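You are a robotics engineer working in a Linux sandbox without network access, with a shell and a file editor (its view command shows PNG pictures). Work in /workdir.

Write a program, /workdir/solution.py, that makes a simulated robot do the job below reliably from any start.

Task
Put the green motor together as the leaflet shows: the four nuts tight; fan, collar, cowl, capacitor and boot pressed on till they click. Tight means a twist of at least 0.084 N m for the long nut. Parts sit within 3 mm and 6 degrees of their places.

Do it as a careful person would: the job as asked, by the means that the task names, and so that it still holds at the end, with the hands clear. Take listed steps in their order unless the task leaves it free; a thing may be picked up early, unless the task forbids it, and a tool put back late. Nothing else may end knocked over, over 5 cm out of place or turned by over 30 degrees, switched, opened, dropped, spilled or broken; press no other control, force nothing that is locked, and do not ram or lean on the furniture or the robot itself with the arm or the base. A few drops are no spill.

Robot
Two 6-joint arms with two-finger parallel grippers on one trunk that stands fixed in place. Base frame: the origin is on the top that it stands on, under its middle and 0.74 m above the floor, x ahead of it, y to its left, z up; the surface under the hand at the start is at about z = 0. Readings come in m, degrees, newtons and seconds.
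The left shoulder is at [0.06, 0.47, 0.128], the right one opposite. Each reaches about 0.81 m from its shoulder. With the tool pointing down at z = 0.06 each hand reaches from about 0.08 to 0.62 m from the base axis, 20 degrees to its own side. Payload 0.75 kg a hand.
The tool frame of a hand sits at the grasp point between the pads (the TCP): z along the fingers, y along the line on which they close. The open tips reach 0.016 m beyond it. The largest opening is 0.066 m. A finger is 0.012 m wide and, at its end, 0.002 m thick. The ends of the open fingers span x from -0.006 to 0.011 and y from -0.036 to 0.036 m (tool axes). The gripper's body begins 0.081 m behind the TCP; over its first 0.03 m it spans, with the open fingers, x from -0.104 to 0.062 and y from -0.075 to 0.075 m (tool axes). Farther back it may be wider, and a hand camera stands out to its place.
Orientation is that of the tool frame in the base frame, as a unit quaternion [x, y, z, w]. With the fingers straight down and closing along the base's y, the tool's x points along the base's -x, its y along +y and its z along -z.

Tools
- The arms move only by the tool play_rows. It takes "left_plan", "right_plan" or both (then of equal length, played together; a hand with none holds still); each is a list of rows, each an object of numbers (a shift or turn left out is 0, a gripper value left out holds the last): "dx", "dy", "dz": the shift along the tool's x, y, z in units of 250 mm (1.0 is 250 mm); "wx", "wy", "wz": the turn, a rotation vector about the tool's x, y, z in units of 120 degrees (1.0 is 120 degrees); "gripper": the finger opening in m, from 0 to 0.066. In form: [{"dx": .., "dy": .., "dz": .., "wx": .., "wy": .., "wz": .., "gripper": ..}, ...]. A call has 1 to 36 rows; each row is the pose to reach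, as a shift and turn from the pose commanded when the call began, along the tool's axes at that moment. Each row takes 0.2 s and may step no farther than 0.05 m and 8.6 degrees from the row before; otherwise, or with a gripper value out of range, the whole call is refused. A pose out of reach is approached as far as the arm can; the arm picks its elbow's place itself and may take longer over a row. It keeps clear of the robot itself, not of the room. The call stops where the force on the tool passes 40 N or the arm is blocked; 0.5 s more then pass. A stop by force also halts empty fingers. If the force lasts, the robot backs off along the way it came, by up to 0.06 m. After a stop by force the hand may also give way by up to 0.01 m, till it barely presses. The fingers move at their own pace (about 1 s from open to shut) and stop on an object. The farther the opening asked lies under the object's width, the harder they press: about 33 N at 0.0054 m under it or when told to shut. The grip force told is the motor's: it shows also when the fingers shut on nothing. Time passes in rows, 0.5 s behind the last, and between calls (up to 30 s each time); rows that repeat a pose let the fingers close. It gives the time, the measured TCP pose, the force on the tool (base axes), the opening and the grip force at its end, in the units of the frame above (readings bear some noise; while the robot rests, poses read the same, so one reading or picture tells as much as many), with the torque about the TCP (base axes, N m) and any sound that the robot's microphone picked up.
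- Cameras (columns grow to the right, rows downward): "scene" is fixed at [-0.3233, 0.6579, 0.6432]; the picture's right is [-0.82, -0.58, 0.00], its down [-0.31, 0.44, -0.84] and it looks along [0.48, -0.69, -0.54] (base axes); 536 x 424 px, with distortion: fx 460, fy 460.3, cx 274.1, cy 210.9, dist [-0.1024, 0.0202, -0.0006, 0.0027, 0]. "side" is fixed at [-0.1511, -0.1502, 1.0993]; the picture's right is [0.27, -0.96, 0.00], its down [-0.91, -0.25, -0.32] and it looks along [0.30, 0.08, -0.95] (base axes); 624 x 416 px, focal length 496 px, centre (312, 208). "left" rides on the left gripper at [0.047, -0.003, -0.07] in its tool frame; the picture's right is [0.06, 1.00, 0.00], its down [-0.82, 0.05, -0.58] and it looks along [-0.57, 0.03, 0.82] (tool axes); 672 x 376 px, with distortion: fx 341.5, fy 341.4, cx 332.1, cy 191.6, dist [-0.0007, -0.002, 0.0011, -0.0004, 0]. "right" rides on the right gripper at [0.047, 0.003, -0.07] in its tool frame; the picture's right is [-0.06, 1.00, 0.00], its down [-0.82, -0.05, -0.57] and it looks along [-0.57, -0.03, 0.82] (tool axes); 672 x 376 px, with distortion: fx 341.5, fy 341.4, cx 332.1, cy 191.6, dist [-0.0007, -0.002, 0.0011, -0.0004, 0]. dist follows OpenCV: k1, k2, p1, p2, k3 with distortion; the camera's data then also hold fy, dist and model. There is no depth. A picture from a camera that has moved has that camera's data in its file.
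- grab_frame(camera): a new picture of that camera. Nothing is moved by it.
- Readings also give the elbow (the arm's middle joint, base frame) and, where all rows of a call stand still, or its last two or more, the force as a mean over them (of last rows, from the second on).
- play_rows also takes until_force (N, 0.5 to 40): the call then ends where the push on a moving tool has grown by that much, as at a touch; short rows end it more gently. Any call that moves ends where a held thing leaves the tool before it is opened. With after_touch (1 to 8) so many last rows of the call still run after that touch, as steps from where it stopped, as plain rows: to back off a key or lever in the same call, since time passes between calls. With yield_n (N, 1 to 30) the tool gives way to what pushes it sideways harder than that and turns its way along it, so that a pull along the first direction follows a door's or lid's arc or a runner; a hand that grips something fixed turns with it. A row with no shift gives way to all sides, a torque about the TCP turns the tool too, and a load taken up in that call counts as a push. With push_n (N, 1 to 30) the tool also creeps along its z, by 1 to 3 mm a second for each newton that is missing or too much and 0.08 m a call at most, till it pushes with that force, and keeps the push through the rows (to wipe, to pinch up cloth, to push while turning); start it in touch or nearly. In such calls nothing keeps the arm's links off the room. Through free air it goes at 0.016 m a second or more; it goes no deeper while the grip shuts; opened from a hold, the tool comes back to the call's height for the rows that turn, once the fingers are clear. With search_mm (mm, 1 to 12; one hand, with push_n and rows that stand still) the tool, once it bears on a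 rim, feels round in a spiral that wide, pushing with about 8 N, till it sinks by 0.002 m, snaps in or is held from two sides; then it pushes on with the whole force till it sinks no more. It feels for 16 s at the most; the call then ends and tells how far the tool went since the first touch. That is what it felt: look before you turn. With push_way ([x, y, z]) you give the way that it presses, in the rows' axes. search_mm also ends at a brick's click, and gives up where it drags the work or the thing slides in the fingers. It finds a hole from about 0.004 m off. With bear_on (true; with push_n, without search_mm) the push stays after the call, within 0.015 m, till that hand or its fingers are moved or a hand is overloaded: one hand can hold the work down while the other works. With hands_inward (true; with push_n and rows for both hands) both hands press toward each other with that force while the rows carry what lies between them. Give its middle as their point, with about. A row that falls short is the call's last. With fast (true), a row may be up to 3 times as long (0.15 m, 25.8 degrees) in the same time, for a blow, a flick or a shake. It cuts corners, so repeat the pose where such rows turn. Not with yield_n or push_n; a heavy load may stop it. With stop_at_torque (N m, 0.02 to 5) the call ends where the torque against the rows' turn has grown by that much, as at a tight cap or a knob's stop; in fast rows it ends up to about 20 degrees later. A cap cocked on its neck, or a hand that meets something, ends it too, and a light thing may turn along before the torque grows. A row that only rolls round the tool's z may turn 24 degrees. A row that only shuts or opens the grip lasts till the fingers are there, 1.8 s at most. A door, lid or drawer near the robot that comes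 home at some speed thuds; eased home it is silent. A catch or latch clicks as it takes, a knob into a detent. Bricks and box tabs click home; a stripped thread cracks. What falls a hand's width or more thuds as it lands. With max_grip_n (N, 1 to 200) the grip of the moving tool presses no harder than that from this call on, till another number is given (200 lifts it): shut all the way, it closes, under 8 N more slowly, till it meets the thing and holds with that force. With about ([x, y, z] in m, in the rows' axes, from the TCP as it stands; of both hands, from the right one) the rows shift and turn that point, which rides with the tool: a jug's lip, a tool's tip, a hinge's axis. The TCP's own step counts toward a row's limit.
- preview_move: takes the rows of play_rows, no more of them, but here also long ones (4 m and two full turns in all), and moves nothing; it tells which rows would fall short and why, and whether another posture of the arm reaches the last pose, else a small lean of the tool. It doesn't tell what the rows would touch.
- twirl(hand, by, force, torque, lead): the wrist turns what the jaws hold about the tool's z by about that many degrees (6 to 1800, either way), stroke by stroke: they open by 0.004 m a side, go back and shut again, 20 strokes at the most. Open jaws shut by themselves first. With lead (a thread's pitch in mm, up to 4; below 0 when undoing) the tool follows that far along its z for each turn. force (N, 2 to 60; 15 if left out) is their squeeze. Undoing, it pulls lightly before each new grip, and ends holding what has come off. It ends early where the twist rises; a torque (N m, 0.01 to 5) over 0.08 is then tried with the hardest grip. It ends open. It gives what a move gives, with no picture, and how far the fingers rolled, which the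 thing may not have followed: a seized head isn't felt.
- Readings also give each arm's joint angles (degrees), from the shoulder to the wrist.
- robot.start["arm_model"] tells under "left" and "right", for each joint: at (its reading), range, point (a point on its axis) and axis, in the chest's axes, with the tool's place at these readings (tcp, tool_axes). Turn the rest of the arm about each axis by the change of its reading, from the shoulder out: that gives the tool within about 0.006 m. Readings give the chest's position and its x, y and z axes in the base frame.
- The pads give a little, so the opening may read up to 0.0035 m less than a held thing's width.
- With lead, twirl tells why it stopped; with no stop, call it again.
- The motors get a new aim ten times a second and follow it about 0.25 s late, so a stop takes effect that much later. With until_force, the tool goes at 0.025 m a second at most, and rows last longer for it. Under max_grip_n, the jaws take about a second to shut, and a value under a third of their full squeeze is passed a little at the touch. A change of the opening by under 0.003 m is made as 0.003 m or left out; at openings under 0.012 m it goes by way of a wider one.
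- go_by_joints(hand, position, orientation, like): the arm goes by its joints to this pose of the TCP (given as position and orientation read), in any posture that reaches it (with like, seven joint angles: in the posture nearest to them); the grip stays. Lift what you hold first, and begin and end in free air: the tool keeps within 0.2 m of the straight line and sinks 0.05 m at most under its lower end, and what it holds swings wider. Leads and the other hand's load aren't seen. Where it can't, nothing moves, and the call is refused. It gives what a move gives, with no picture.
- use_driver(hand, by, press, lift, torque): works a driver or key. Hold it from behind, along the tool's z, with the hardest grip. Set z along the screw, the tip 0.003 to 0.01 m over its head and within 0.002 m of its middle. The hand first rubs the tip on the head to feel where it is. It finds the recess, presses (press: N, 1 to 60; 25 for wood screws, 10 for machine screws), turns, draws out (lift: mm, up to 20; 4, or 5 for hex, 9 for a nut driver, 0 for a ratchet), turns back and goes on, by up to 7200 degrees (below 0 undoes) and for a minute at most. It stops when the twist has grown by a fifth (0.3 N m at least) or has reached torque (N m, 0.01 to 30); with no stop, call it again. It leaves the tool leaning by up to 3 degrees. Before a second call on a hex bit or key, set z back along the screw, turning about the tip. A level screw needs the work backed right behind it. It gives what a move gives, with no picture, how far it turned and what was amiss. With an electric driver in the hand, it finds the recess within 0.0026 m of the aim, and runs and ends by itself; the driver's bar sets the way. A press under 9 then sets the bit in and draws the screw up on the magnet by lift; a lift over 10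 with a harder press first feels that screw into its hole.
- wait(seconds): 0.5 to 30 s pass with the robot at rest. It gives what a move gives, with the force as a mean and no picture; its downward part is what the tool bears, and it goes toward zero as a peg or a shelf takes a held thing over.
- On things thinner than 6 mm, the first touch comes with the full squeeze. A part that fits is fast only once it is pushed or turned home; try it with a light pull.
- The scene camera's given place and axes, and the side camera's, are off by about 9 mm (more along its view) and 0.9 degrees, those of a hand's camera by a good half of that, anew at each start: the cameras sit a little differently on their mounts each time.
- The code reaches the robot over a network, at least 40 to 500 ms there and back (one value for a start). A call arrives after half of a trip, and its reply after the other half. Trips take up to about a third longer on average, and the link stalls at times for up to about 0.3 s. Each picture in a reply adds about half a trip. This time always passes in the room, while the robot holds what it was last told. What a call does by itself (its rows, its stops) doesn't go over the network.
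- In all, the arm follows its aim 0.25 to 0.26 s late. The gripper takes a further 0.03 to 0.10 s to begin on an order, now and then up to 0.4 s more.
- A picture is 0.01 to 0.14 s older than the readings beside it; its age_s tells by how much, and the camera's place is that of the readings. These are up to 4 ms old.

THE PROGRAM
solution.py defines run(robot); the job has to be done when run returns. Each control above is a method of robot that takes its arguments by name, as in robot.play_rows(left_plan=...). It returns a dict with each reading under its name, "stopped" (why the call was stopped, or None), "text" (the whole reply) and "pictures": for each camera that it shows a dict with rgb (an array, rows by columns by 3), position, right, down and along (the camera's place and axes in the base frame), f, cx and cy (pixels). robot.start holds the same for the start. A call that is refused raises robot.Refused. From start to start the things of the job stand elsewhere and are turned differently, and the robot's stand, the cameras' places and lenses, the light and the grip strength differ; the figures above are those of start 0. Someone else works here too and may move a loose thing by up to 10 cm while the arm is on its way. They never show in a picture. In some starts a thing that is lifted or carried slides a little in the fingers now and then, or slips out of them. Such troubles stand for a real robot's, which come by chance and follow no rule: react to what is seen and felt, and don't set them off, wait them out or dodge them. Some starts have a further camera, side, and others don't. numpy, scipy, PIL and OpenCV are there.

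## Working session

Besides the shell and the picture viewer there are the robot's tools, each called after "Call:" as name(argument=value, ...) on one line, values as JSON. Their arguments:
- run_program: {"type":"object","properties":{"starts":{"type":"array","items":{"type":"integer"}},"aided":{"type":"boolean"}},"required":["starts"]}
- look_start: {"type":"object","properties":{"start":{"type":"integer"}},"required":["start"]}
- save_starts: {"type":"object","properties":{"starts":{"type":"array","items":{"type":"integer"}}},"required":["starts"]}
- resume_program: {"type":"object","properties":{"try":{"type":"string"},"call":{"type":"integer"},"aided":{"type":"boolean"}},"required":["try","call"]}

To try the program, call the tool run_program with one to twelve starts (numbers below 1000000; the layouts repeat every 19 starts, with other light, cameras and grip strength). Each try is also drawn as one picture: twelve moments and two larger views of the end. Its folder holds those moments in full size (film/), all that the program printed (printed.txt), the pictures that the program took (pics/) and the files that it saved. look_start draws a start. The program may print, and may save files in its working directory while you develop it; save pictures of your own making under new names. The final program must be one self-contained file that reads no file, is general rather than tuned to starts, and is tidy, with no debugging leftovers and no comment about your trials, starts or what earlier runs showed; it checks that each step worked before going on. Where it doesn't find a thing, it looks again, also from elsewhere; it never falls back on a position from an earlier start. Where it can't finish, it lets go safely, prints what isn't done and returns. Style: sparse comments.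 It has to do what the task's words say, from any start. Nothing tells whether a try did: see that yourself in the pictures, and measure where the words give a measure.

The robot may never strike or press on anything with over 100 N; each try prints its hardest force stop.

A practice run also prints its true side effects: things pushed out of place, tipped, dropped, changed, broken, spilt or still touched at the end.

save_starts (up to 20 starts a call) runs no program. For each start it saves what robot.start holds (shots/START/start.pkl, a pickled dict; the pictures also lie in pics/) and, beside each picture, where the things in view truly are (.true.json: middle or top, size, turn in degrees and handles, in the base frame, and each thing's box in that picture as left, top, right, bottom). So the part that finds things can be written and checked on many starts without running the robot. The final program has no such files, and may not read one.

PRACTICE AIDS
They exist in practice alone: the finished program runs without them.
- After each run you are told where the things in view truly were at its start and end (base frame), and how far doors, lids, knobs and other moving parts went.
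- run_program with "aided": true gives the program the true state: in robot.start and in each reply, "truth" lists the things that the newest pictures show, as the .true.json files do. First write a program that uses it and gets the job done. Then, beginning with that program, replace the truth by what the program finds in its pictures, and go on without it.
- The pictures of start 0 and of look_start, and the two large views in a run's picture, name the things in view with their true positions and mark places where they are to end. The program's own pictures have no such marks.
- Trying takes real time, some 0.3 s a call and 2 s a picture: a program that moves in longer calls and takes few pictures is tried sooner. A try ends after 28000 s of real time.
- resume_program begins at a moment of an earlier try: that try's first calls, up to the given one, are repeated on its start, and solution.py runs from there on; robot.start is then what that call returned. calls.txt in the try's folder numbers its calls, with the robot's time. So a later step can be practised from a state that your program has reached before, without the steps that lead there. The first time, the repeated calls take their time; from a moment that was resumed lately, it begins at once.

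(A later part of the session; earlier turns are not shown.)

```bash
cd /workdir; cat src/h_hand.py
```

```text
# ---------------------------------------------------------------- taking and putting down

TILTS = (0, 10, 20, -10, 30, -20, 40, -28)
HOVER = 45.0
SEAL_HELD = 19.35


def backed(tool, by):
    return shifted(tool, -by * tool[:3, 2])


def openings(kind):
    """Openings with which to come down on a thing: a roomy one and one for tight corners."""
    return min(kind.width + 16, OPEN), kind.width + 7


def grasp_at(kind, yaw, tilt):
    """The tool's pose in the frame of a thing that it grasps."""
    axes = pointing(yaw, tilt)
    tips = kind.tips + 5.2 * abs(np.sin(np.radians(tilt))) * (kind.height < 20 and kind is kind.base)
    return pose((kind.hold, 0, tips) - axes @ (kind.pad, 0, TIP), axes)


def effort(arm, tools):
    """How awkward it is to pass through these poses; infinite if it cannot be done."""
    joints = []
    for tool in tools:
        joints.append(arm.reach(tool))
        if joints[-1] is None or abs(joints[-1][5] - joints[0][5]) > 180:
            return np.inf
    failed = sum(norm(tools[0] - other) < 25 and norm(step_between(tools[0], other)) < 25 for other in arm.failures)
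    return 4 * failed + max(abs(q[5]) / 110 + abs(q[3]) / 40 + max(0, 50 - q[2]) / 12 + max(0, q[2] - 140) / 12 for q in joints)


def easiest(arm, options, room, width, bound=np.inf, extra=lambda key: 0):
    """The effort and the key of the best among runs of poses, allowing for the room round them."""
    queue = sorted((effort(arm, tools) + extra(key), False, key) for key, tools in options.items())
    while queue and queue[0][0] < bound:
        cost, checked, key = heapq.heappop(queue)
        if not checked:
            gap = 14.0
            for tool in options[key]:
                gap = room.clearance(tool, width, most=gap) if gap > 2 else gap
            if gap > 2:
                heapq.heappush(queue, (cost + (14 - gap) / 3, True, key))
        elif arm.clears_body(options[key][0]):
            return cost, key
    return np.inf, None


class Hands(Bench):
    """Picks parts up and sets them down."""

    def grasp(self, arm, kind, place, tilt, room, bound=np.inf, yaws=None):
        """The effort and the tool's pose of the best grasp with this tilt."""
        skew = lambda yaw: abs(wrap(yaw - 30, 60)) / 7 * (kind is NUT)
        yaws = yaws or range(0, 360, 10 if kind is kind.base else 180)
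        tools = {yaw: place @ grasp_at(kind, yaw, tilt) for yaw in yaws if skew(yaw) < 3}
        options = {yaw: (tool, backed(tool, HOVER), shifted(tool, 35 * UP)) for yaw, tool in tools.items()}
        for extra, width in zip((0, 4), openings(kind)):
            cost, yaw = easiest(arm, options, room, width, bound - extra, skew)
            if yaw is not None:
                break
        return cost + extra, tools.get(yaw)

    def upending(self, kind, place, room, bound=np.inf):
        """The effort, arm and grasp that best take a lying thing from its top end, with the hand tilted far."""
        best = (bound, None, None)
        for arm, tilt, end in itertools.product(self.arms, (44, 38, -35, -29), range(0, 360, kind.period)):
            extra = (44 - abs(tilt)) / 6
            cost, tool = self.grasp(arm, kind, place, tilt, room, best[0] - extra, [end + 180 * (tilt > 0)])
            if tool is not None:
                best = cost + extra, arm, tool
        return best

    def delivery(self, arm, kind, grip, stations, room, bound=np.inf):
        """The effort and the part's turn with which it best passes through these poses."""
        yaws = range(0, 360, kind.period if kind is SHIELD or kind is not kind.base else 10)
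        options = {yaw: [place @ pose(axes=rz(yaw)) @ inverse(grip) for place in stations] for yaw in yaws}
        return easiest(arm, options, room, kind.width + 9, bound)

    def choose(self, thing, stations, tilts):
        """The effort, arm and grasp that best take a thing to its stations."""
        room, best = Room(self.world, [thing]), (np.inf, None, None)
        for tilt, arm in itertools.product(tilts, self.arms):
            cost = abs(tilt - 5) / 12
            taking, tool = self.grasp(arm, thing.kind, thing.pose, tilt, room, best[0] - cost)
            if tool is not None:
                cost += taking
                cost += self.delivery(arm, thing.kind, inverse(tool) @ thing.pose, stations, room, best[0] - cost)[0]
                if cost < best[0]:
                    best = cost, arm, tool
        return best

    def free_spots(self, thing):
        """Upright poses on the bench with room round them, the roomiest first."""
        points = Room(self.world, [thing]).points[:, :2]
        spots = np.mgrid[-15:331:15.0, -360:361:15.0].reshape(2, -1).T
        gaps = np.minimum(cKDTree(points).query(spots)[0] - thing.kind.radius, 60)
        return [(gap, pose((*spot, 0))) for gap, spot in sorted(zip(gaps, spots.tolist()), reverse=True) if gap > 18]

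    def approach(self, arm, thing, tool, width):
        """Takes the hand down to a pose at a thing, correcting by sight; gives that pose as it now stands."""
        kind, hold = thing.kind, inverse(thing.pose) @ tool
        planned = thing.pose[:3, 3].copy()

        def goal():
            level = upright(thing.pose, thing.pose[2, 3])
            keyed = kind is NUT or kind is not kind.base
            return level @ hold if keyed else pose(level[:3, 3] + tool[:3, 3] - planned, tool[:3, :3])

        arm.failures.append(tool)
        self.travel(arm, backed(tool, HOVER), width and max(width, min(kind.width + 16, OPEN) * (thing.state == "loose")))
        for gap in (14 + kind.height - kind.tips if kind.height < 30 else 20, 0):
            view = self.look(arm)
            unseen = thing not in view.fits and thing.state == "loose" and (gap or width)
            if unseen or thing.kind is not kind or norm(thing.pose[:3, 3] - planned) > 12:
                thing.missed = bool(unseen)
                raise Trouble("the %s was not where it had been" % kind.name)
            if Room(self.world, [thing]).clearance(goal(), width) < 0:
                raise Trouble("something is in the way of the %s" % kind.name)
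            if not gap and arm.width > width + 3:
                arm.open_to(width)
                arm.glide(backed(goal(), 4 + kind.height - kind.tips if kind.height < 30 else 12), 5.0)
                arm.settle(backed(goal(), norm((goal() - arm.tool)[:3, 3])), (PAD, 0, TIP), (0.8, 1.5, 1.5, 3))
            arm.glide(backed(goal(), gap), 5.0)
        return goal

    def clasp(self, arm, thing, tool):
        """Closes the fingers on a thing with the grasp that was planned for it."""
        kind, (wide, narrow) = thing.kind, openings(thing.kind)
        width = wide if Room(self.world, [thing]).clearance(tool, wide) > 2 else narrow
        goal = self.approach(arm, thing, tool, width)
        within = (1.0 if kind.base is NUT else 1.4, 0.9 if kind.height < 20 else 2.0, 1.5, 3.0)
        arm.settle(goal(), (PAD, 0, TIP), within)
        self.look(arm, discover=False)
        arm.settle(goal(), (PAD, 0, TIP), 1.2 * np.array(within))
        grip = inverse(arm.tool) @ thing.pose
        if kind.base is SEAL:
            arm.pinch(SEAL_HELD)
        else:
            arm.open_to(0, kind.squeeze)
        note("closed", kind.name, arm.width, arm.reply[arm.side + "_finger_force"], grip[:3, 3])  # dev
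        if not kind.base.width - 4.5 < arm.width < kind.width + 2.5:
            arm.open_to(width)
            thing.missed = thing.state == "loose"
            raise Trouble("the fingers missed the %s" % kind.name)
        grip[1, 3] -= carry(grip, (kind.hold, 0, kind.tips))[1]
        if kind.base is NUT and arm.width < NUT.width + 0.3:
            grip = grip @ kind.turned
            grip = grip @ pose(axes=rz(wrap(heading(grip[1]), 60))) @ inverse(kind.turned)
        arm.held, arm.seen, arm.slipped, thing.state = thing, inverse(arm.mount) @ grip, False, "held"
        arm.failures.pop()

    def take(self, arm, thing, tool, lift=35 * UP):
        self.clasp(arm, thing, tool)
        arm.load = thing.kind.mass
        arm.glide(shifted(arm.tool, lift), 6.0, free=False)
        self.inspect(arm)

    def stand_up(self, thing):
        """Gets a lying part upright again, after moving it to where there is room for that if need be.

        The rotor is lifted by its shaft till it hangs, and stays in the hand.
        """
        kind = thing.kind
        _, arm, tool = self.upending(kind, thing.pose, Room(self.world, [thing]))
        if arm is None:
            if not self.relay(thing, lambda spot, room, bound: self.upending(kind, spot, room, bound)[0]):
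                self.drag(thing)
            return
        note("stand up", kind.name, arm.side, _, 180 - lean_of(tool), arm.chain.joints(tool))  # dev
        self.take(arm, thing, tool, thing.pose[:3, :3] @ (-60, 0, 160) if kind.base is ROTOR else 35 * UP)
        flipped = kind.period == 180 and arm.grip[2, 0] > 0
        thing.kind, arm.seen = kind.base, arm.seen @ pose(axes=rz(180 * flipped)) @ kind.turned
        if kind.base is not ROTOR:
            self.set_down(arm)

    def inspect(self, arm):
        if not self.look(arm).gripped:
            raise Trouble("the %s is not in the fingers as it should be" % arm.held.kind.name)

    def let_go(self, arm):
        """Opens the fingers and books the part as standing on the bench under them."""
        thing, arm.held, arm.load = arm.held, None, 0.0
        place = upright(arm.tool @ arm.grip, ROTOR_IN_BLOCK * (thing.kind is ROTOR))
        self.world.put(thing, thing.kind, place, variances(2, 2, 0.1, 0.1, 0.1, 8))
        thing.missed = arm.slipped
        arm.open_to(thing.kind.width + 10)

    def rise(self, arm):
        """Takes a hand straight up out of wherever it has got to."""
        room, tool = Room(self.world), arm.tool
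        height = next((h for h in range(25, 150, 10) if room.clearance(shifted(tool, h * UP), arm.width, arm.burden) > 5), 35)
        with suppress(Trouble):
            arm.glide(shifted(tool, height * UP), 5.0, free=False)
            arm.sync()

    def set_down(self, arm, spot=None):
        """Stands the held part on a spot that is given or near, as level as the hand allows; the rotor in its block."""
        thing, room = arm.held, Room(self.world)
        merit = lambda option: option[0] - norm((option[1] - arm.tool)[:2, 3]) / 8
        spots = [spot] * (spot is not None) + [s for _, s in sorted(self.free_spots(thing), key=merit, reverse=True)[:120:4]]
        if thing.kind is ROTOR:
            spots = [shifted(self.world.of(BLOCK)[0].pose, ROTOR_IN_BLOCK * UP)]

        def grip():
            axis = np.cross(arm.grip[:3, 2], -UP)
            return pose(arm.grip[:3, 3], turn(unit(axis) * min(lean, 180 - lean_of(arm.grip))) @ arm.grip[:3, :3])

        def tool(height):
            place = spot @ pose(axes=rz(yaw)) @ inverse(grip())
            return shifted(place, (spot[2, 3] + height - carry(place @ arm.grip, thing.kind.cloud)[:, 2].min()) * UP)

        for lean, spot in itertools.product((0, 6, 12, 18, 25, 35, 90), spots):
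            yaw = self.delivery(arm, thing.kind, grip(), [shifted(spot, h * UP) for h in (0, 30)], room)[1]
            if yaw is not None and room.route(arm, tool(30), arm.width):
                break
        else:
            raise Trouble("the %s cannot be set down" % thing.kind.name)
        note("set down", lean, spot[:2, 3], 180 - lean_of(tool(0)), arm.chain.joints(tool(0)))  # dev
        self.travel(arm, tool(30))
        self.look(arm)
        if thing.kind is ROTOR:
            arm.settle(tool(26), arm.grip[:3, 3], (0.7, 2, 1.5, 8))
        arm.glide(tool(4), 6.0)
        arm.glide(tool(-1), 2.0, free=False)
        self.let_go(arm)
        arm.glide(shifted(backed(arm.tool, 25), 15 * UP))
        self.look(arm)

    def relay(self, thing, onward):
        """Moves a thing to a spot from which it can go on with least effort; tells whether there was a way."""
        kind, room, best = thing.kind, Room(self.world, [thing]), (np.inf,)
        ways = sorted(((*self.grasp(arm, kind, thing.pose, tilt, room), arm) for arm in self.arms for tilt in TILTS),
                      key=lambda way: way[0])
        ways = [way for way in ways[:3] if way[0] < np.inf]
        spots = [spot for spot in self.free_spots(thing) if abs(spot[1][1, 3]) < 200 and ways]
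        yaws = [0] if kind is kind.base else range(0, kind.period, 60)
        for (gap, spot), yaw in itertools.product(spots[:40:3] + spots[40::7], yaws):
            spot = spot @ pose(axes=rz(yaw))
            bound = best[0] - ways[0][0] - (60 - gap) / 20
            further = onward(spot, room, bound)
            for cost, tool, arm in ways * bool(further < bound):
                cost += further + (60 - gap) / 20
                cost += self.delivery(arm, kind, inverse(tool) @ thing.pose, [spot, shifted(spot, 30 * UP)], room, best[0] - cost)[0]
                if cost < best[0]:
                    best = cost, arm, tool, spot
        if best[0] < np.inf:
            note("relay", best[0], best[1].side, 180 - lean_of(best[2]), best[3][:2, 3])  # dev
            self.take(best[1], thing, best[2])
            self.set_down(best[1], best[3])
        return best[0] < np.inf

    def drag(self, thing):
        """Draws a flat thing out of a corner with the shut fingers on top of it."""
        kind, room, best = thing.kind, Room(self.world, [thing]), (np.inf,)
        heights = room.points[:, 2] - thing.pose[2, 3]
        low, high = (cKDTree(room.points[(heights > 0.8) & (heights < level), :2]) for level in (kind.height + 3, 200))
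        moves = []
        for way, length in itertools.product(range(0, 360, 15), (25, 40, 55)):
            track = thing.pose[:2, 3] + around(np.linspace(0, length, 8), [way] * 8)[:, :2]
            gaps = low.query(track)[0] - kind.radius
            if gaps.min() > min(gaps[0], 3) - 0.7 and gaps[-1] > 6:
                moves.append((high.query(track[-1])[0] - length / 10, way, length))
        for _, way, length in sorted(moves, reverse=True)[:8]:
            move = around(length, way)
            onward = min(self.grasp(arm, kind, shifted(thing.pose, move), tilt, room, 9)[0] for arm in self.arms for tilt in TILTS)
            tools = {}
            for yaw, tilt in itertools.product(range(0, 360, 10), (20, -20, 30, -28)):
                axes = pointing(yaw, tilt)
                corner = axes @ (PAD + 4 * np.sign(tilt), 0, TIP)
                tools[yaw, tilt] = pose(thing.pose[:3, 3] + (kind.height + 3) * UP - corner, axes)
            options = {key: (tool, backed(tool, HOVER), shifted(tool, move - 6 * UP)) for key, tool in tools.items()}
            for arm in self.arms:
                cost, key = easiest(arm, options, room, 0)
                if cost + min(onward, 20) < best[0]:
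                    best = cost + min(onward, 20), arm, tools[key], move
        if best[0] == np.inf or kind.height > 25:
            raise Trouble("the %s is out of reach" % kind.name)
        cost, arm, tool, move = best
        note("drag", cost, arm.side, 180 - lean_of(tool), move)  # dev
        tool = self.approach(arm, thing, tool, 0)()
        arm.settle(tool, (PAD, 0, TIP), (1.5, 1.5, 3, 5))
        arm.plunge((PAD, 0, TIP), 8)
        arm.glide(shifted(tool, move - 8 * UP), 3.0, start=shifted(tool, -8 * UP), free=False)
        place = shifted(thing.pose, move)
        self.world.put(thing, kind, upright(place, self.world.ground(place[:3, 3])))
        self.rise(arm)
        arm.open_to(OPEN / 2)
        self.look(arm)
```

```bash
cd /workdir; cat src/i_job.py; cat src/z_dev.py
```

```text
# ---------------------------------------------------------------- the job

STROKE = 119.0
ATTEMPTS = 7


class Step:
    """One part's way in, by the heights of its foot.

    At each gate it has to pass a rim; a part that clicks comes to rest lead above its home till it is pressed.
    """

    def __init__(self, kind, guide, home, gates, lead=0.0, covers=(), angle=0):
        self.kind, self.guide, self.home, self.gates = kind, guide, home, gates
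        self.rest, self.covers, self.angle = home + lead, covers, angle
        self.thing, self.tight, self.done = None, False, False


def steps():
    return [Step(ROTOR, "housing", ROTOR_HOME, (66.0,)),
            Step(SLINGER, "shaft", 105.5, (SHAFT_TOP,)),
            Step(BEARING, "shaft", 113.5, (SHAFT_TOP,)),
            Step(SHIELD, "shaft", RIM_TOP, (SHAFT_TOP - 18.2, STUD_TOP), covers=(SLINGER, BEARING)),
            *(Step(NUT, "stud", 114.8, (STUD_TOP,), angle=angle) for angle in (45, 225, 135, 315)),
            Step(SEAL, "shaft", 129.5, (SHAFT_TOP,)),
            Step(SPACER, "shaft", 137.5, (SHAFT_TOP,)),
            Step(FAN, "shaft", 146.6, (SHAFT_TOP,), 1.5),
            Step(COLLAR, "shaft", 168.5, (SHAFT_TOP,), 1.5),
            Step(COWL, "housing", 114.6, (152.0, 119.3), 2.2, covers=(ROTOR, SEAL, SPACER, FAN, COLLAR)),
            Step(CAPACITOR, "cup", CUP_FLOOR, (CUP_TOP,), 5.5),
            Step(BOOT, "capacitor", CUP_FLOOR + 44.8, (CUP_FLOOR + 56,), 1.5)]


class Job(Hands):
    def __init__(self, robot):
        super().__init__(robot)
        self.steps = steps()
        self.troubles = (Trouble, robot.Refused, ValueError)

    def base(self, step):
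        """The thing that guides a step's part."""
        guides = {"shaft": self.world.of(ROTOR), "cup": [self.cup], "capacitor": self.world.of(CAPACITOR)}
        return guides.get(step.guide, [self.housing])[0]

    def station_of(self, step, level):
        """The part's pose when its foot is at this level on its way in."""
        base = self.housing if step.kind is SHIELD and level < STUD_TOP + 10 else self.base(step)
        foot = {ROTOR: ROTOR_HOME, CAPACITOR: CUP_FLOOR}.get(base.kind, 0.0)
        offset = around(STUD_RADIUS if step.guide == "stud" else 0, step.angle, level - foot)
        return pose(carry(base.pose, offset), self.housing.pose[:3, :3])

    def above(self, step):
        return {ROTOR: STUD_TOP + 10, SHIELD: SHAFT_TOP + 10, COWL: SHAFT_TOP + 10}.get(step.kind, step.gates[0] + 16)

    def stations(self, step):
        stations = [self.station_of(step, level) for level in (step.home + 4, step.gates[0], self.above(step))]
        return stations + [stations[0] @ pose(axes=rz(-STROKE * k / 4)) for k in range(1, 5) if step.kind is NUT]

    def fetch(self, step):
        """Gets the step's part into a hand that can put it in."""
        kind, tilts = step.kind, (0,) if step.kind is NUT else TILTS

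        def onward(spot, room, bound):
            return min((cost + self.grasp(arm, kind, spot, tilt, room, bound - cost)[0] for cost, tilt, arm in ways), default=np.inf)

        for _ in range(6):
            for arm in self.arms:
                if arm.held:
                    return arm
            if all(t.missed for t in self.world.of(kind, "loose")):
                self.seek([kind])
            things = sorted((t for t in self.world.of(kind, "loose") if not t.missed), key=lambda t: abs(t.pose[1, 3]))
            if not things:
                raise Trouble("the %s was not found" % kind.name)
            if things[0].kind is not kind:
                self.stand_up(things[0])
                continue
            things = [t for t in things if t.kind is kind]
            cost, arm, tool, thing = min(((*self.choose(t, self.stations(step), tilts), t) for t in things), key=lambda plan: plan[0])
            if cost < np.inf:
                note("plan", kind.name, arm.side, cost, thing.pose[:3, 3], "tilt", 180 - lean_of(tool), arm.chain.joints(tool))  # dev
                self.take(arm, thing, tool)
                return arm
            room = Room(self.world)
            ways = sorted(((self.delivery(arm, kind, inverse(grasp_at(kind, 30, tilt)), self.stations(step), room)[0], tilt, arm)
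                           for arm in self.arms for tilt in tilts[:3]), key=lambda way: way[0])[:3]
            ways = [way for way in ways if way[0] < np.inf]
            if not any(self.relay(thing, onward) for thing in things):
                self.drag(things[0])
        raise Trouble("the %s is out of reach" % kind.name)

    def vantage(self, arm, step, tool):
        """A pose with a free straight way to this one, from which the held part does not hide where it is to go."""
        room, level = Room(self.world), min(step.gates[0] + 30 * (step.kind is ROTOR), SHAFT_TOP)
        level = SHAFT_TOP if step.kind in (SHIELD, COWL) else level
        mouth = carry(self.station_of(step, level), around({"stud": 3, "cup": 17, "capacitor": 15}.get(step.guide, 5), range(0, 360, 30)))
        ahead, best = unit(-tool[:3, 0] * [1, 1, 0]), (-1, tool)
        for offsets in (range(0, 22, 7), range(-10, -81, -10)):
            for by in offsets:
                moved = shifted(tool, by * ahead)
                if arm.reach(moved) is None or room.clearance(moved, arm.width, arm.burden) < 5:
                    break
                seen = carry(inverse(moved @ arm.mount), mouth)
                shown = (~screened([(fingers(round(arm.width)), inverse(arm.mount)), (arm.held.kind.solids, arm.seen)], seen)
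                         & (np.abs(seen[:, 1] / seen[:, 2]) < 0.5)).mean() - abs(by) / 250
                if shown > best[0]:
                    best = shown, moved
        return best[1]

    def line_up(self, arm, step):
        """Brings the held part over its place; gives the turn with which it is to go in."""
        kind = step.kind
        for _ in range(3):
            grip = arm.grip
            cost, yaw = self.delivery(arm, kind, grip, self.stations(step), Room(self.world))
            if yaw is None:
                raise Trouble("the %s cannot be brought to its place" % kind.name)
            tool = self.station_of(step, self.above(step)) @ pose(axes=rz(yaw)) @ inverse(grip)
            note("deliver", cost, yaw, arm.chain.joints(tool))  # dev
            self.travel(arm, self.vantage(arm, step, tool))
            self.inspect(arm)
            if norm(step_between(grip, arm.grip)) < 5:
                break
        return yaw

    def insert(self, arm, step):
        """Threads the held part on and takes it down to where it rests."""
        kind, yaw = step.kind, self.line_up(arm, step)
        tool = lambda level: self.station_of(step, level) @ pose(axes=rz(yaw)) @ inverse(arm.grip)
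        foot = lambda: self.level(arm.tool @ arm.grip)
        arm.glide(tool(self.above(step)))
        self.left.clicks = self.right.clicks = 0
        for gate in step.gates:
            first, through = gate == step.gates[0], max(gate - 2.4, step.rest + 0.8)
            within = (0.5 if first and kind is not ROTOR else 0.9, 1.6, 1.2, 0.4 if kind is SHIELD else 5.0)
            for _ in range(4):
                arm.glide(tool(gate + 9), 6.0, free=first)
                self.look(arm, discover=False)
                arm.glide(tool(gate + 4.5), 2.5, free=first)
                contact = carry(arm.grip, {ROTOR: 33, SHIELD: 18.2 * first}.get(kind, 0) * UP)
                arm.settle(tool(gate), contact, within, 4.0)
                self.look(arm, discover=False)
                arm.settle(tool(gate), contact, 1.1 * np.array(within), 4.0)
                note_truth(kind)  # dev
                checkpoint(self, "gate " + kind.name)  # dev
                arm.plunge(contact, foot() - gate + 6)
                note("gate", gate, "foot", foot(), "off", carry(arm.tool, contact) - carry(tool(foot()), contact), arm.force)  # dev
                for radius in (0.5, 0.75, 1.0):
                    if foot() > through:
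                        arm.wiggle(radius)
                        note("wiggled", foot(), carry(arm.tool, contact) - carry(tool(foot()), contact), arm.force)  # dev
                self.look(arm, discover=False)
                note_truth(kind)  # dev
                if foot() < through + 0.3:
                    break
            else:
                raise Trouble("the %s does not go in" % kind.name)
        step.thing = arm.held
        if kind is NUT:
            self.screw(arm, step)
        else:
            if foot() > step.rest + 8:
                arm.glide(tool(step.rest + 5), 5.0, free=False)
                note("near", foot(), arm.force)  # dev
            arm.plunge(arm.grip[:3, 3], foot() - step.rest + 3.5)
            note("seat", foot(), arm.force)  # dev
        self.release(arm, step)
        self.rise(arm)

    def level(self, place):
        return carry(inverse(self.housing.pose), place[:3, 3])[2]

    def fast(self, step):
        """Whether a part has been drawn tight or has clicked, if it is one that has to."""
        return step.tight if step.kind is NUT else step.rest == step.home or self.left.clicks + self.right.clicks > 0

    def book(self, step, level, yaw):
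        """Notes that the step's part sits on its guide."""
        thing, place = step.thing, self.station_of(step, level)
        thing.pose, thing.state, thing.missed = place @ pose(axes=rz(yaw - heading(place[:, 0]))), "placed", False
        self.world.filter.reset(thing, variances(0.4, 0.4, 1.0, 0.5, 0.5, 2.0), self.base(step))

    def release(self, arm, step):
        place = arm.tool @ arm.grip
        self.let_go(arm)
        level = step.home if self.fast(step) else self.level(place) if step.kind is NUT else step.rest
        self.book(step, level, heading(place[:, 0]))

    def check(self, step):
        """Looks for the part along its way in; gives the height of its foot."""
        thing, kind, world = step.thing, step.kind, self.world
        arm = min(self.arms, key=lambda arm: norm(arm.tool[:3, 3] - thing.middle))
        here = [self.look(arm)] if norm(arm.tool[:3, 3] - thing.middle) < 110 + kind.height else []
        for view in itertools.chain(here, self.watch(carry(thing.pose, min(kind.height, 90) * UP))):
            fit, booked = view.fits.get(thing), (self.level(thing.pose), heading(thing.pose[:, 0]))
            if not (fit and fit.score > 0.7 and fit.paint > 0.4):
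                trials = []
                for level, yaw in itertools.product(np.arange(step.home, step.gates[0] + 3, 4), range(0, 1 + 45 * (kind is NUT), 15)):
                    self.book(step, level, booked[1] + yaw)
                    cocked = level > step.gates[0] - 8
                    trial = world.match(view, thing, variances(cocked, cocked, 2, [1 + 10 * cocked] * 2, 5))
                    trials.append((trial.score * (trial.paint > 0.4) * (trial.count > 20), view.camera @ trial.place))
                score, place = max(trials, key=lambda trial: trial[0])
                note("along", kind.name, score, self.level(place), fit and fit.score, booked[0])  # dev
                better = score > (fit.score + 0.08 if fit and fit.paint > 0.4 else 0.6)
                self.book(step, *((self.level(place) + lean_of(place) // 6, heading(place[:, 0])) if better else booked))
                if not (better or fit and fit.paint > 0.4):
                    continue
            note("checked", kind.name, fit and fit.score, fit and fit.paint, step_between(self.station_of(step, step.home), thing.pose))  # dev
            note_truth(kind)  # dev
            return self.level(thing.pose)
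        thing.pose, thing.state, thing.missed, step.thing = upright(thing.pose), "loose", True, None
        raise Trouble("the %s is not on its place" % kind.name)

    def press(self, step):
        """Presses a part home with the fingertips, which straddle the shaft."""
        checkpoint(self, "press " + step.kind.name)  # dev
        thing, kind, tip = step.thing, step.kind, np.array([PAD, 0, TIP])
        fork, top = max(kind.width / 2 + 3.5, 12.2), carry(thing.pose, (kind.height + 5) * UP)
        tools = {yaw: pose(top - pointing(yaw, 0) @ tip, pointing(yaw, 0)) for yaw in range(0, 360, 10)}
        options, room = {yaw: (tool, backed(tool, HOVER)) for yaw, tool in tools.items()}, Room(self.world, [thing])
        _, yaw, arm = min(((*easiest(arm, options, room, fork + 10), arm) for arm in self.arms),
                          key=lambda way: way[0] + norm(way[2].tool[:3, 3] - top) / 100)
        if yaw is None:
            raise Trouble("the %s cannot be pressed" % kind.name)
        goal = self.approach(arm, thing, tools[yaw], fork + 10)
        for slack in (1.0, 1.1):
            arm.settle(shifted(goal(), -5 * UP), tip, slack * np.array((0.5 + (kind.width > 25), 1.8, 1.5, 8)), 4.5)
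            if slack == 1:
                self.look(arm, discover=False)
        arm.open_to(fork)
        arm.failures.pop()
        if self.level(thing.pose) > step.rest + 4:
            arm.glide(shifted(goal(), (step.rest - self.level(thing.pose)) * UP), 2.5, start=goal(), free=False)
        arm.plunge(tip, self.level(arm.tool) - TIP - kind.height - step.rest + 3)
        note("touch", self.level(arm.tool) - TIP - kind.height, arm.width, carry(arm.tool, tip) - carry(goal(), tip), arm.force)  # dev
        for force in (14, 20, 25, 29, 33, 36, 39, 46):
            clicked = self.fast(step)
            done = arm.push(tip, force)
            note("push", force, self.level(arm.tool) - TIP - kind.height, carry(arm.tool, tip) - carry(goal(), tip), arm.force)  # dev
            if clicked or self.fast(step) and force > 30 or not done:
                break
        if done:
            arm.push(tip, 0)
        arm.glide(shifted(arm.tool, 6 * UP), 2.0, free=False)
        arm.open_to(fork + 20)
        self.book(step, step.home if self.fast(step) else step.rest, heading(thing.pose[:, 0]))
        self.rise(arm)

    def rescrew(self, step):
        """Takes a nut that is on its stud anew and screws it on."""
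        thing, room = step.thing, Room(self.world, [step.thing])
        tools = {yaw: thing.pose @ grasp_at(NUT, yaw, 0) for yaw in range(30, 390, 60)}
        options = {yaw: [backed(tool, HOVER)] + [thing.pose @ pose(axes=rz(-STROKE * k / 4)) @ grasp_at(NUT, yaw, 0) for k in range(5)]
                   for yaw, tool in tools.items()}
        _, yaw, arm = min(((*easiest(arm, options, room, NUT.width + 9), arm) for arm in self.arms), key=lambda way: way[0])
        if yaw is None:
            raise Trouble("the nut cannot be taken on its stud")
        self.clasp(arm, thing, tools[yaw])
        self.screw(arm, step)
        self.release(arm, step)
        self.rise(arm)

    def screw(self, arm, step):
        """Runs a nut down its stud stroke by stroke and draws it tight."""
        checkpoint(self, "screw")  # dev
        foot = lambda: self.level(arm.tool @ arm.grip)
        start, level = arm.command[5], foot()
        for stroke in range(26):
            free = arm.send(arm.rolls(STROKE), stop_at_torque=0.06)
            note("stroke", stroke, free, foot(), arm.width, arm.reply[arm.side + "_torque"][2], arm.force)  # dev
            if not free and self.tighten(arm):
                step.tight = True
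                return
            level = max(level - STROKE / 360, step.home)
            back = [arm.command] + arm.rolls((start - arm.command[5]) * arm.chain.sign)
            rest = back[-1].copy()
            if stroke == 0 or not free:
                rest[:5] = (arm.q - arm.lag(arm.q, 0.5 * np.eye(6)[1]))[:5]
            rest[1] += 0.1 * np.clip(foot() - level, 0, 2)
            arm.send(back + [rest] * 2, [NUT.width + 7] * (len(back) + 1) + [NUT.width - 4])
            if arm.width < NUT.width - 3:
                raise Trouble("the nut has left the fingers")
        raise Trouble("the nut does not get tight")

    def tighten(self, arm):
        """Turns on slowly; tells whether the nut has stood up to a firm twist."""
        arm.open_to(0)
        twists = [0.0]
        for _ in range(12):
            arm.send(arm.rolls(1.5 if twists[-1] > 0.12 else 4))
            twists.append(arm.reply[arm.side + "_torque"][2])
            note("tighten", twists[-1], arm.q[5], arm.width)  # dev
            if min(twists[-2:]) > 0.17:
                arm.send(arm.rolls(-1))
                return True
        return False

    def recover(self, step):
        """Gets the hands empty and clear after a trouble."""
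        for arm in self.arms:
            thing = arm.held
            if thing and arm.slipped and norm((arm.tool @ arm.grip - self.station_of(step, step.home))[:2, 3]) < 12:
                step.thing = thing
            if thing and thing is step.thing:
                self.release(arm, step)
            elif thing and arm.slipped:
                self.let_go(arm)
            if thing or Room(self.world).clearance(arm.tool, arm.width) < 12 or arm.tool[2, 3] < 50:
                self.rise(arm)
                self.look(arm)
            if arm.held:
                self.set_down(arm)

    def advance(self, step):
        """Takes a step on from wherever it stands, till it is seen to be done."""
        if not step.thing:
            self.insert(self.fetch(step), step)
        for tried in range(4):
            high = self.check(step) - step.home > (3.0 if tried or step.rest > step.home else 2.0)
            if self.fast(step) and not high:
                for kind in step.covers:
                    self.world.of(kind)[0].state = "covered"
                step.done = True
                return
            if step.kind is NUT:
                step.tight = False
                self.rescrew(step)
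            else:
                self.press(step)
        raise Trouble("the %s does not go home" % step.kind.name)

    def work(self):
        if not self.cup:
            self.survey()
            note_world(self)  # dev
        for step in self.steps:
            step.done |= step.kind.name in OPTS.get("skip", "")  # dev
            for attempt in itertools.count(1):
                try:
                    if attempt > 1:
                        self.recover(step)
                    if not step.done:
                        checkpoint(self, step.kind.name)  # dev
                        self.advance(step)
                    break
                except self.troubles as trouble:
                    note("TROUBLE", trouble, "" if isinstance(trouble, Trouble) else traceback.format_exc())  # dev
                    if "not found" in str(trouble) and DEV.get("lost") is step: raise  # dev
                    if "not found" in str(trouble): DEV["lost"] = step  # dev
                    if attempt == ATTEMPTS:
                        raise

    def finish(self):
        """Lets go of everything, takes the hands away and tells what is left."""
        left = [step for step in self.steps if not step.done]
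        if left and self.cup:
            with suppress(*self.troubles):
                self.recover(left[0])
        for arm in self.arms:
            with suppress(*self.troubles):
                self.park(arm)
        print("Not done: " + ", ".join(step.kind.name for step in left) if left else "The motor is put together.")


def run(robot):
    job = Job(robot)
    try:
        job.work()
    except job.troubles as trouble:
        print("Stopped:", trouble)
    job.finish()
import os, pickle, time, traceback, io
np.set_printoptions(precision=2, suppress=True, linewidth=220)
DEV = dict(log=None, calls=0, clock=0.0, pic=0, truth=None, dir='.', draw=True)
def note(*a):
    if DEV['log'] is None: DEV['log'] = open(DEV['dir'] + '/log.txt', 'w', buffering=1)
    print('[%d %.0fs]' % (DEV['calls'], DEV['clock']), *[round(float(x), 2) if isinstance(x, (float, np.floating)) else x for x in a], file=DEV['log'])
def note_fit(view, thing, fit):
    view.__dict__.setdefault('tried', []).append((thing, fit))
def note_view(bench, view):
    tried = view.__dict__.get('tried', [])
    note('view', view.number, view.arm.side, ' | '.join('%s %.2f/%.1f/%.1f%s' % (t.kind.name[-6:], f.score, f.share, f.paint, ' s%.0f' % f.surprise * int(f.surprise > 8) if t in view.fits and hasattr(f, 'surprise') else '' if t in view.fits else ' X%.0f' % getattr(f, 'surprise', 0)) for t, f in tried if f.count > 20 and (f.share > 0.25 or f.count > 50) and t.state != 'held'))
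    if not DEV['draw']: return
    im = cv2.resize((255 * (view.rgb[:, :, ::-1] / 255.) ** 0.8).astype(np.uint8), None, fx=2, fy=2, interpolation=cv2.INTER_CUBIC)
    for f in {id(f): f for f in [f for _, f in tried] + list(view.fits.values())}.values():
        if f.count >= 10 and hasattr(f, 'hits') and len(f.hits) == len(f.points):
            for p, h in zip(view.project(carry(f.place, f.points)), f.hits):
                cv2.circle(im, tuple(int(v) for v in ((p + 0.5) * 2 - 0.5) * 16), 14, (0, 255, 0) if h else (0, 0, 255), -1, cv2.LINE_AA, 4)
    os.makedirs(DEV['dir'] + '/o', exist_ok=True)
    cv2.imwrite(DEV['dir'] + '/o/%03d.jpg' % view.number, im[::-1, ::-1])
    view.tried = []
NAMES = {'rotor': 'cleaned rotor', 'bearing': 'bearing', 'fan': 'cooling fan', 'capacitor': 'motor capacitor'}
def note_truth(kind):
    for t in DEV['truth'] or []:
        if NAMES.get(kind.name, kind.name) in t['name'] and (kind is not NUT or t['centre'][2] > 0.05): note('  truth', t['name'], [round(1000 * c) for c in t['centre']], 'z', t['foot_top_z'], 'yaw', t['yaw'], 'tilt', t['tilt'], {k: v for k, v in t.items() if k not in ('name', 'centre', 'size', 'yaw', 'tilt', 'foot_top_z', 'box')} or '')
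def note_world(bench):
    for t in bench.world.present():
        s = np.sqrt(np.abs(np.diag(bench.world.filter.spread)[t.span]))
        note('  thing', t.kind.name, t.state, 'MISSED' * int(t.missed), t.pose[:3, 3], 'yaw %.1f lean %.1f' % (heading(t.pose[:, 0]), lean_of(t.pose)), s[:3])
    for a in bench.arms: note('  arm', a.side, a.errors[:12], a.mount[:3, 3], a.bias[-1], a.bias[1])
def _slim(self): return {k: v for k, v in self.__dict__.items() if k in ('rgb', 'size', 'focal', 'centre', 'lens')}
View.__getstate__ = _slim
class Saver(pickle.Pickler):
    def persistent_id(self, o):
        if isinstance(o, Kind): return o.name + '~' * (o is not o.base)
        if isinstance(o, Recorder): return '#robot'
        if isinstance(o, type) and globals().get(o.__name__) is o and o.__module__ == Kind.__module__: return '@' + o.__name__
        if isinstance(o, dict) and 'pictures' in o: return '#reply'
class Loader(pickle.Unpickler):
    def persistent_load(self, k):
        if k == '#robot': return DEV['robot']
        if k == '#reply': return {}
        if k[0] == '@': return globals()[k[1:]]
        v = next(v for v in globals().values() if isinstance(v, Kind) and v.name == k.rstrip('~'))
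        return v.lying if k[-1] == '~' else v
def checkpoint(bench, name):
    note('=====', name, 'cpu %.0f real %.0f' % (time.process_time(), time.time() - DEV['t0']))
    with open(DEV['dir'] + '/state_%s_%d.pkl' % (name.replace(' ', ''), DEV['calls']), 'wb') as f: Saver(f).dump(bench)
    if OPTS.get('stop') == name.replace(' ', ''): raise KeyboardInterrupt
class Recorder:
    def __init__(self, robot):
        self.r, self.Refused, self.start = robot, robot.Refused, robot.start
        self.n = 0; self.f = open(DEV['dir'] + '/rec000.pkl', 'wb'); pickle.dump(robot.start, self.f)
    def __getattr__(self, name):
        def call(**kw):
            DEV['calls'] += 1
            if self.f.tell() > 30e6: self.n += 1; self.f.close(); self.f = open(DEV['dir'] + '/rec%03d.pkl' % self.n, 'wb')
            try: d = getattr(self.r, name)(**kw)
            except self.Refused as e:
                note('REFUSED', name, e); pickle.dump((name, kw, e.args), self.f); raise
            pickle.dump((name, kw, d), self.f); self.f.flush()
            DEV['clock'] = d.get('clock', DEV['clock'])
            if name == 'grab_frame': DEV['truth'] = d.get('truth')
            if name == 'preview_move': return d
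            odd = {k: v for k, v in d.items() if v and not k.startswith(('left_', 'right_', 'chest')) and 'allow a turn' not in k and not k.startswith(('stopped in','arm_model','stops so')) and k not in ('text', 'clock', 'truth', 'pictures', 'taken')}
            if odd: note('reply', name, odd)
            return d
        return call
_View_init = View.__init__
def _init(self, p): _View_init(self, p); self.number = DEV['calls']
View.__init__ = _init
_run = run
def run(robot):
    DEV['t0'] = time.time()
    DEV['robot'] = robot = Recorder(robot)
    try:
        if 'state' in OPTS:
            DEV['calls'] = int(OPTS['state'].split('_')[-1][:-4])
            bench = Loader(open('/workdir/runs/' + OPTS['state'], 'rb')).load()
            globals().get('experiment', Job.work)(bench)
        elif 'exp' in OPTS: experiment(Job(robot))
        else: _run(robot)
    except KeyboardInterrupt: note('stopped by option')
    except Exception:
        note(traceback.format_exc()); print(traceback.format_exc()[-600:])
    note('END cpu %.0f real %.0f' % (time.process_time(), time.time() - DEV['t0']))
```

```bash
cd /workdir; cat dev/data.py dev/e6.py dev/harvest.py; cat dev/x6.py; cat dev/build.py; ls data/*/ | wc -l
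```

```text
import sys,glob,os,pickle,numpy as np,cv2
sys.path.insert(0,'/workdir/dev'); import replay
g=replay.program({}, '/tmp/rp%d'%os.getpid()); g['DEV']['draw']=False; g['DEV']['robot']=None
globals().update({k:v for k,v in g.items() if not k.startswith('__')})
TN={'cleaned rotor':'rotor','white grease slinger':'slinger','sealed motor bearing':'bearing','green end shield':'end shield','black dust seal':'dust seal','brass spacer':'spacer','long nut':'nut','yellow cooling fan':'fan','red fan collar':'collar','black fan cowl':'cowl','white motor capacitor':'capacitor','blue capacitor boot':'boot'}
KN={k.name:k for k in LOOSE}
def load(path):
    if not os.path.exists(path): path='/workdir/data/%s.pkl'%path
    b,v,side,truth=Loader(open(path,'rb')).load()
    v.arm=b.arms[side=='right']; v.arm.aim(v); v.fits,v.doubts={}, {}; v.q=v.arm.q; v.number=int(path[-8:-4])
    v.clutter=b.world.shapes(v,b.world.present())
    for t in b.world.things:
        for k,x in Thing(t.kind,t.pose).__dict__.items(): t.__dict__.setdefault(k,x)
    for k,x in World().__dict__.items(): b.world.__dict__.setdefault(k,x)
    return b,v,[dict(t,name=TN[t['name']],at=1000*np.array(t['centre'])) for t in truth or [] if t['name'] in TN]
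def shown(v,t):
    c=carry(inverse(v.camera),t['at']); p=v.project(c)
    return c[2]>30 and v.inside(p,5) and not screened(v.screens,c[None])[0]
def crop(v,at,size,out=200):
    c=carry(inverse(v.camera),at); p=v.project(c); r=size*v.focal[0]/norm(c)
    s=out/2/r; M=np.array([[-s,0,out/2+s*p[0]],[0,-s,out/2+s*p[1]]])
    return cv2.warpAffine(np.ascontiguousarray(v.rgb[...,::-1]),M,(out,out),flags=cv2.INTER_CUBIC),M
def sheet(ims,cols,f='/workdir/v/a.png'):
    while len(ims)%cols: ims.append(np.zeros_like(ims[0]))
    cv2.imwrite(f,np.vstack([np.hstack(ims[i:i+cols]) for i in range(0,len(ims),cols)]))
def label(im,s,y=12): cv2.putText(im,s,(2,y),0,0.4,(0,255,255),1,cv2.LINE_AA); return im
"""index of fallen (not upright on the bench) true parts per harvested view"""
from data import *
out=[]
for f in sorted(glob.glob('/workdir/data/02*/*.pkl')):
    b,v,truth=load(f)
    lack=[k.name for k in LOOSE if b.lacking(k)]
    items=[]
    for t in truth:
        k=KN[t['name']]
        held=v.arm.held and v.arm.held.kind.name==t['name'] and norm(t['at']-v.arm.tool[:3,3])<100
        if t['at'][2]>0 and shown(v,t) and not held:
            items.append((t['name'],t['at'],t['tilt'],t['foot_top_z'][0],norm(t['at']-v.camera[:3,3])))
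    out.append((f,v.camera[2,3],bool(v.arm.held),lack,items))
pickle.dump(out,open('/workdir/data/index.pkl','wb'))
import collections
c=collections.Counter((n,'inv' if tilt>150 else 'lie' if tilt>20 else 'high') for f,z,h,l,items in out for n,at,tilt,foot,d in items if (tilt>20 or 0.004<foot<0.1 and n!='rotor') and d<400)
print(len(out),sorted(c.items()))
"""harvest.py RUN...: replays a run with its own program and saves the state after each studied picture to /workdir/data/RUN/NNN.pkl"""
import sys,os,pickle,io
sys.path.insert(0,'/workdir/dev'); import replay
class Lazy(replay.Played):
    def __init__(s,run):
        s.it=replay.stream(run); s.start=next(s.it)
    def __getattr__(s,name):
        def call(**kw):
            r=next(s.it,None)
            if r is None: raise KeyboardInterrupt
            n,k,d=r
            if n!=name: print('diverged',name,n); raise KeyboardInterrupt
            if isinstance(d,tuple): raise s.Refused(*d)
            return d
        return call
for run in sys.argv[1:]:
    out='/workdir/data/'+run; os.makedirs(out,exist_ok=True)
    g={'__name__':'solution'}; exec(compile(open(f'/workdir/runs/{run}/solution.py').read(),'prog','exec'),g)
    g['DEV'].update(dir=out,draw=False); g['OPTS']['limit']=1e9; g['checkpoint']=lambda b,n: g['note']('=====',n)
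    R=g['Recorder']; init=R.__init__
    class Null:
        tell=lambda s:0; write=lambda s,b:0; flush=lambda s:0
    def quiet(s,r): s.r,s.Refused,s.start,s.n,s.f=r,r.Refused,r.start,0,Null()
    R.__init__=quiet
    def dump(bench,view):
        if view.number!=g['DEV']['calls']: return
        kept={k:bench.__dict__.pop(k) for k in ('seek','base','lens') if k in bench.__dict__}
        with open('%s/%04d.pkl'%(out,view.number),'wb') as f: g['Saver'](f).dump((bench,view,view.arm.side,g['DEV']['truth']))
        bench.__dict__.update(kept)
    g['note_view']=dump
    g['run'](Lazy(run)); print(run,len(os.listdir(out)),g['DEV']['calls'],flush=True)
def _truth(b, kind, tag):
    for cam in ('scene',):
        b.robot.grab_frame(camera=cam)
        note(tag, kind.name, [([round(1000 * c) for c in t['centre']], t['yaw'], t['tilt']) for t in DEV['truth'] or [] if NAMES.get(kind.name, kind.name) in t['name'] and 'boot' not in t['name'] * (kind is CAPACITOR) and ('fan' not in kind.name or 'cooling' in t['name'])])
def _drop(b, arm, step, rng):
    kind = step.kind
    cost, yaw = b.delivery(arm, kind, arm.grip, b.stations(step), Room(b.world))
    goal = b.station_of(step, b.above(step)) @ pose(axes=rz(yaw or 0)) @ inverse(arm.grip)
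    rows = [r for s in Room(b.world).route(arm, goal, arm.width) or [] for r in arm.paced(s)]
    far = [i for i, q in enumerate(rows) if norm((arm.chain.tool(q) @ arm.grip - b.housing.pose)[:2, 3]) > 45 + kind.radius * 0.7]
    k = int(rng.integers(1, max(len(far), 2)))
    thing, held = arm.held, arm.held
    place = arm.chain.tool(rows[k]) @ arm.grip if rows else arm.tool @ arm.grip
    note('DROP', kind.name, 'row', k, len(rows), 'at', place[:3, 3])
    arm.held = None
    try:
        if rows: arm.follow(rows[:k + 1] + [rows[k]] * 2, [None] * max(k - 1, 0) + [kind.width + 6] * (min(k, 1) + 3))
    except Trouble as t: note('drop stopped', t)
    arm.held, arm.slipped = held, True
    checkpoint(b, 'fell ' + kind.name)
    b.recover(step)
    return thing
def _regain(b, step, rng):
    for attempt in range(4):
        try:
            if attempt: b.recover(step)
            return b.fetch(step)
        except b.troubles as t:
            note('TROUBLE', t, '' if isinstance(t, Trouble) else traceback.format_exc())
            if 'not found' in str(t) or 'out of reach' in str(t): break
    with suppress(*b.troubles): b.recover(step)
def checkpoint(bench, name):
    note('=====', name, 'cpu %.0f real %.0f' % (time.process_time(), time.time() - DEV['t0']))
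    kept = {k: bench.__dict__.pop(k) for k in ('seek', 'base') if k in bench.__dict__}
    with suppress(Exception), open(DEV['dir'] + '/state_%s_%d.pkl' % (name.replace(' ', ''), DEV['calls']), 'wb') as f: Saver(f).dump(bench)
    bench.__dict__.update(kept)
def experiment(b):
    b.survey(); note_world(b)
    seek = b.seek; b.seek = lambda kinds: seek(kinds, most=6)
    seed = int(1e4 * abs(b.robot.start['left_position'][0]) + 1e4 * abs(b.robot.start['right_position'][2]))
    rng = np.random.default_rng(seed); S = b.steps
    arm = _regain(b, S[0], rng)
    if rng.random() < float(OPTS.get('rotor', 0.3)):
        _drop(b, arm, S[0], rng); _truth(b, ROTOR, 'FELL'); arm = _regain(b, S[0], rng); note('RESULT rotor', bool(arm))
    try:
        if not arm: raise Trouble('no rotor')
        b.insert(arm, S[0]); b.check(S[0])
    except b.troubles as t:
        note('TROUBLE', t); b.recover(S[0])
        b.world.add(ROTOR, shifted(b.housing.pose, 14 * UP), 'covered'); r = b.world.things.pop(); base = b.base; b.base = lambda step: r if step.guide == 'shaft' else base(step)
    order = [S[i] for i in (4, 1, 13, 5, 8, 2, 14, 9, 6, 11, 10, 3, 12)]
    for step in order:
        if time.time() - DEV['t0'] > float(OPTS.get('limit', 4200)): break
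        kind = step.kind; checkpoint(b, kind.name)
        if kind is BOOT: step.guide = 'cup'
        arm = _regain(b, step, rng)
        if not arm: note('RESULT', kind.name, 'not even taken'); continue
        others = [t for t in b.world.of(kind, 'loose')]
        try:
            thing = _drop(b, arm, step, rng)
            for t in others: t.state = 'fixed'
            _truth(b, kind, 'FELL')
            arm = _regain(b, step, rng)
            note('RESULT', kind.name, bool(arm), arm and step_between(grasp_at(kind, 0, 0), grasp_at(kind, 0, 0))[:0])
            if arm: note_truth(kind); b.set_down(arm)
            else: thing.state, thing.missed = ('fixed' if not thing.missed else 'covered'), False
        except b.troubles as t:
            note('TROUBLE outer', t, '' if isinstance(t, Trouble) else traceback.format_exc())
            with suppress(*b.troubles): b.recover(step)
        for t in others: t.state = 'loose'
    for arm in b.arms:
        with suppress(*b.troubles): b.park(arm)
import glob,sys,re
final='final' in sys.argv
src=''.join(open(f).read() for f in sorted(glob.glob('/workdir/src/[a-y]_*.py')))
if final:
    src=''.join(l for l in src.splitlines(True) if not l.rstrip().endswith('# dev'))
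else:
    opts=dict(a.split('=',1) for a in sys.argv[1:] if '=' in a)
    src+='\n\nOPTS=%r\n'%opts+open('/workdir/src/z_dev.py').read()
    if 'exp' in opts: src+='\n'+open('/workdir/dev/'+opts['exp']).read()
compile(src,'solution.py','exec')
open('/workdir/solution.py','w').write(src)
print(len(src.splitlines()),'lines','final' if final else 'dev')
1736
```

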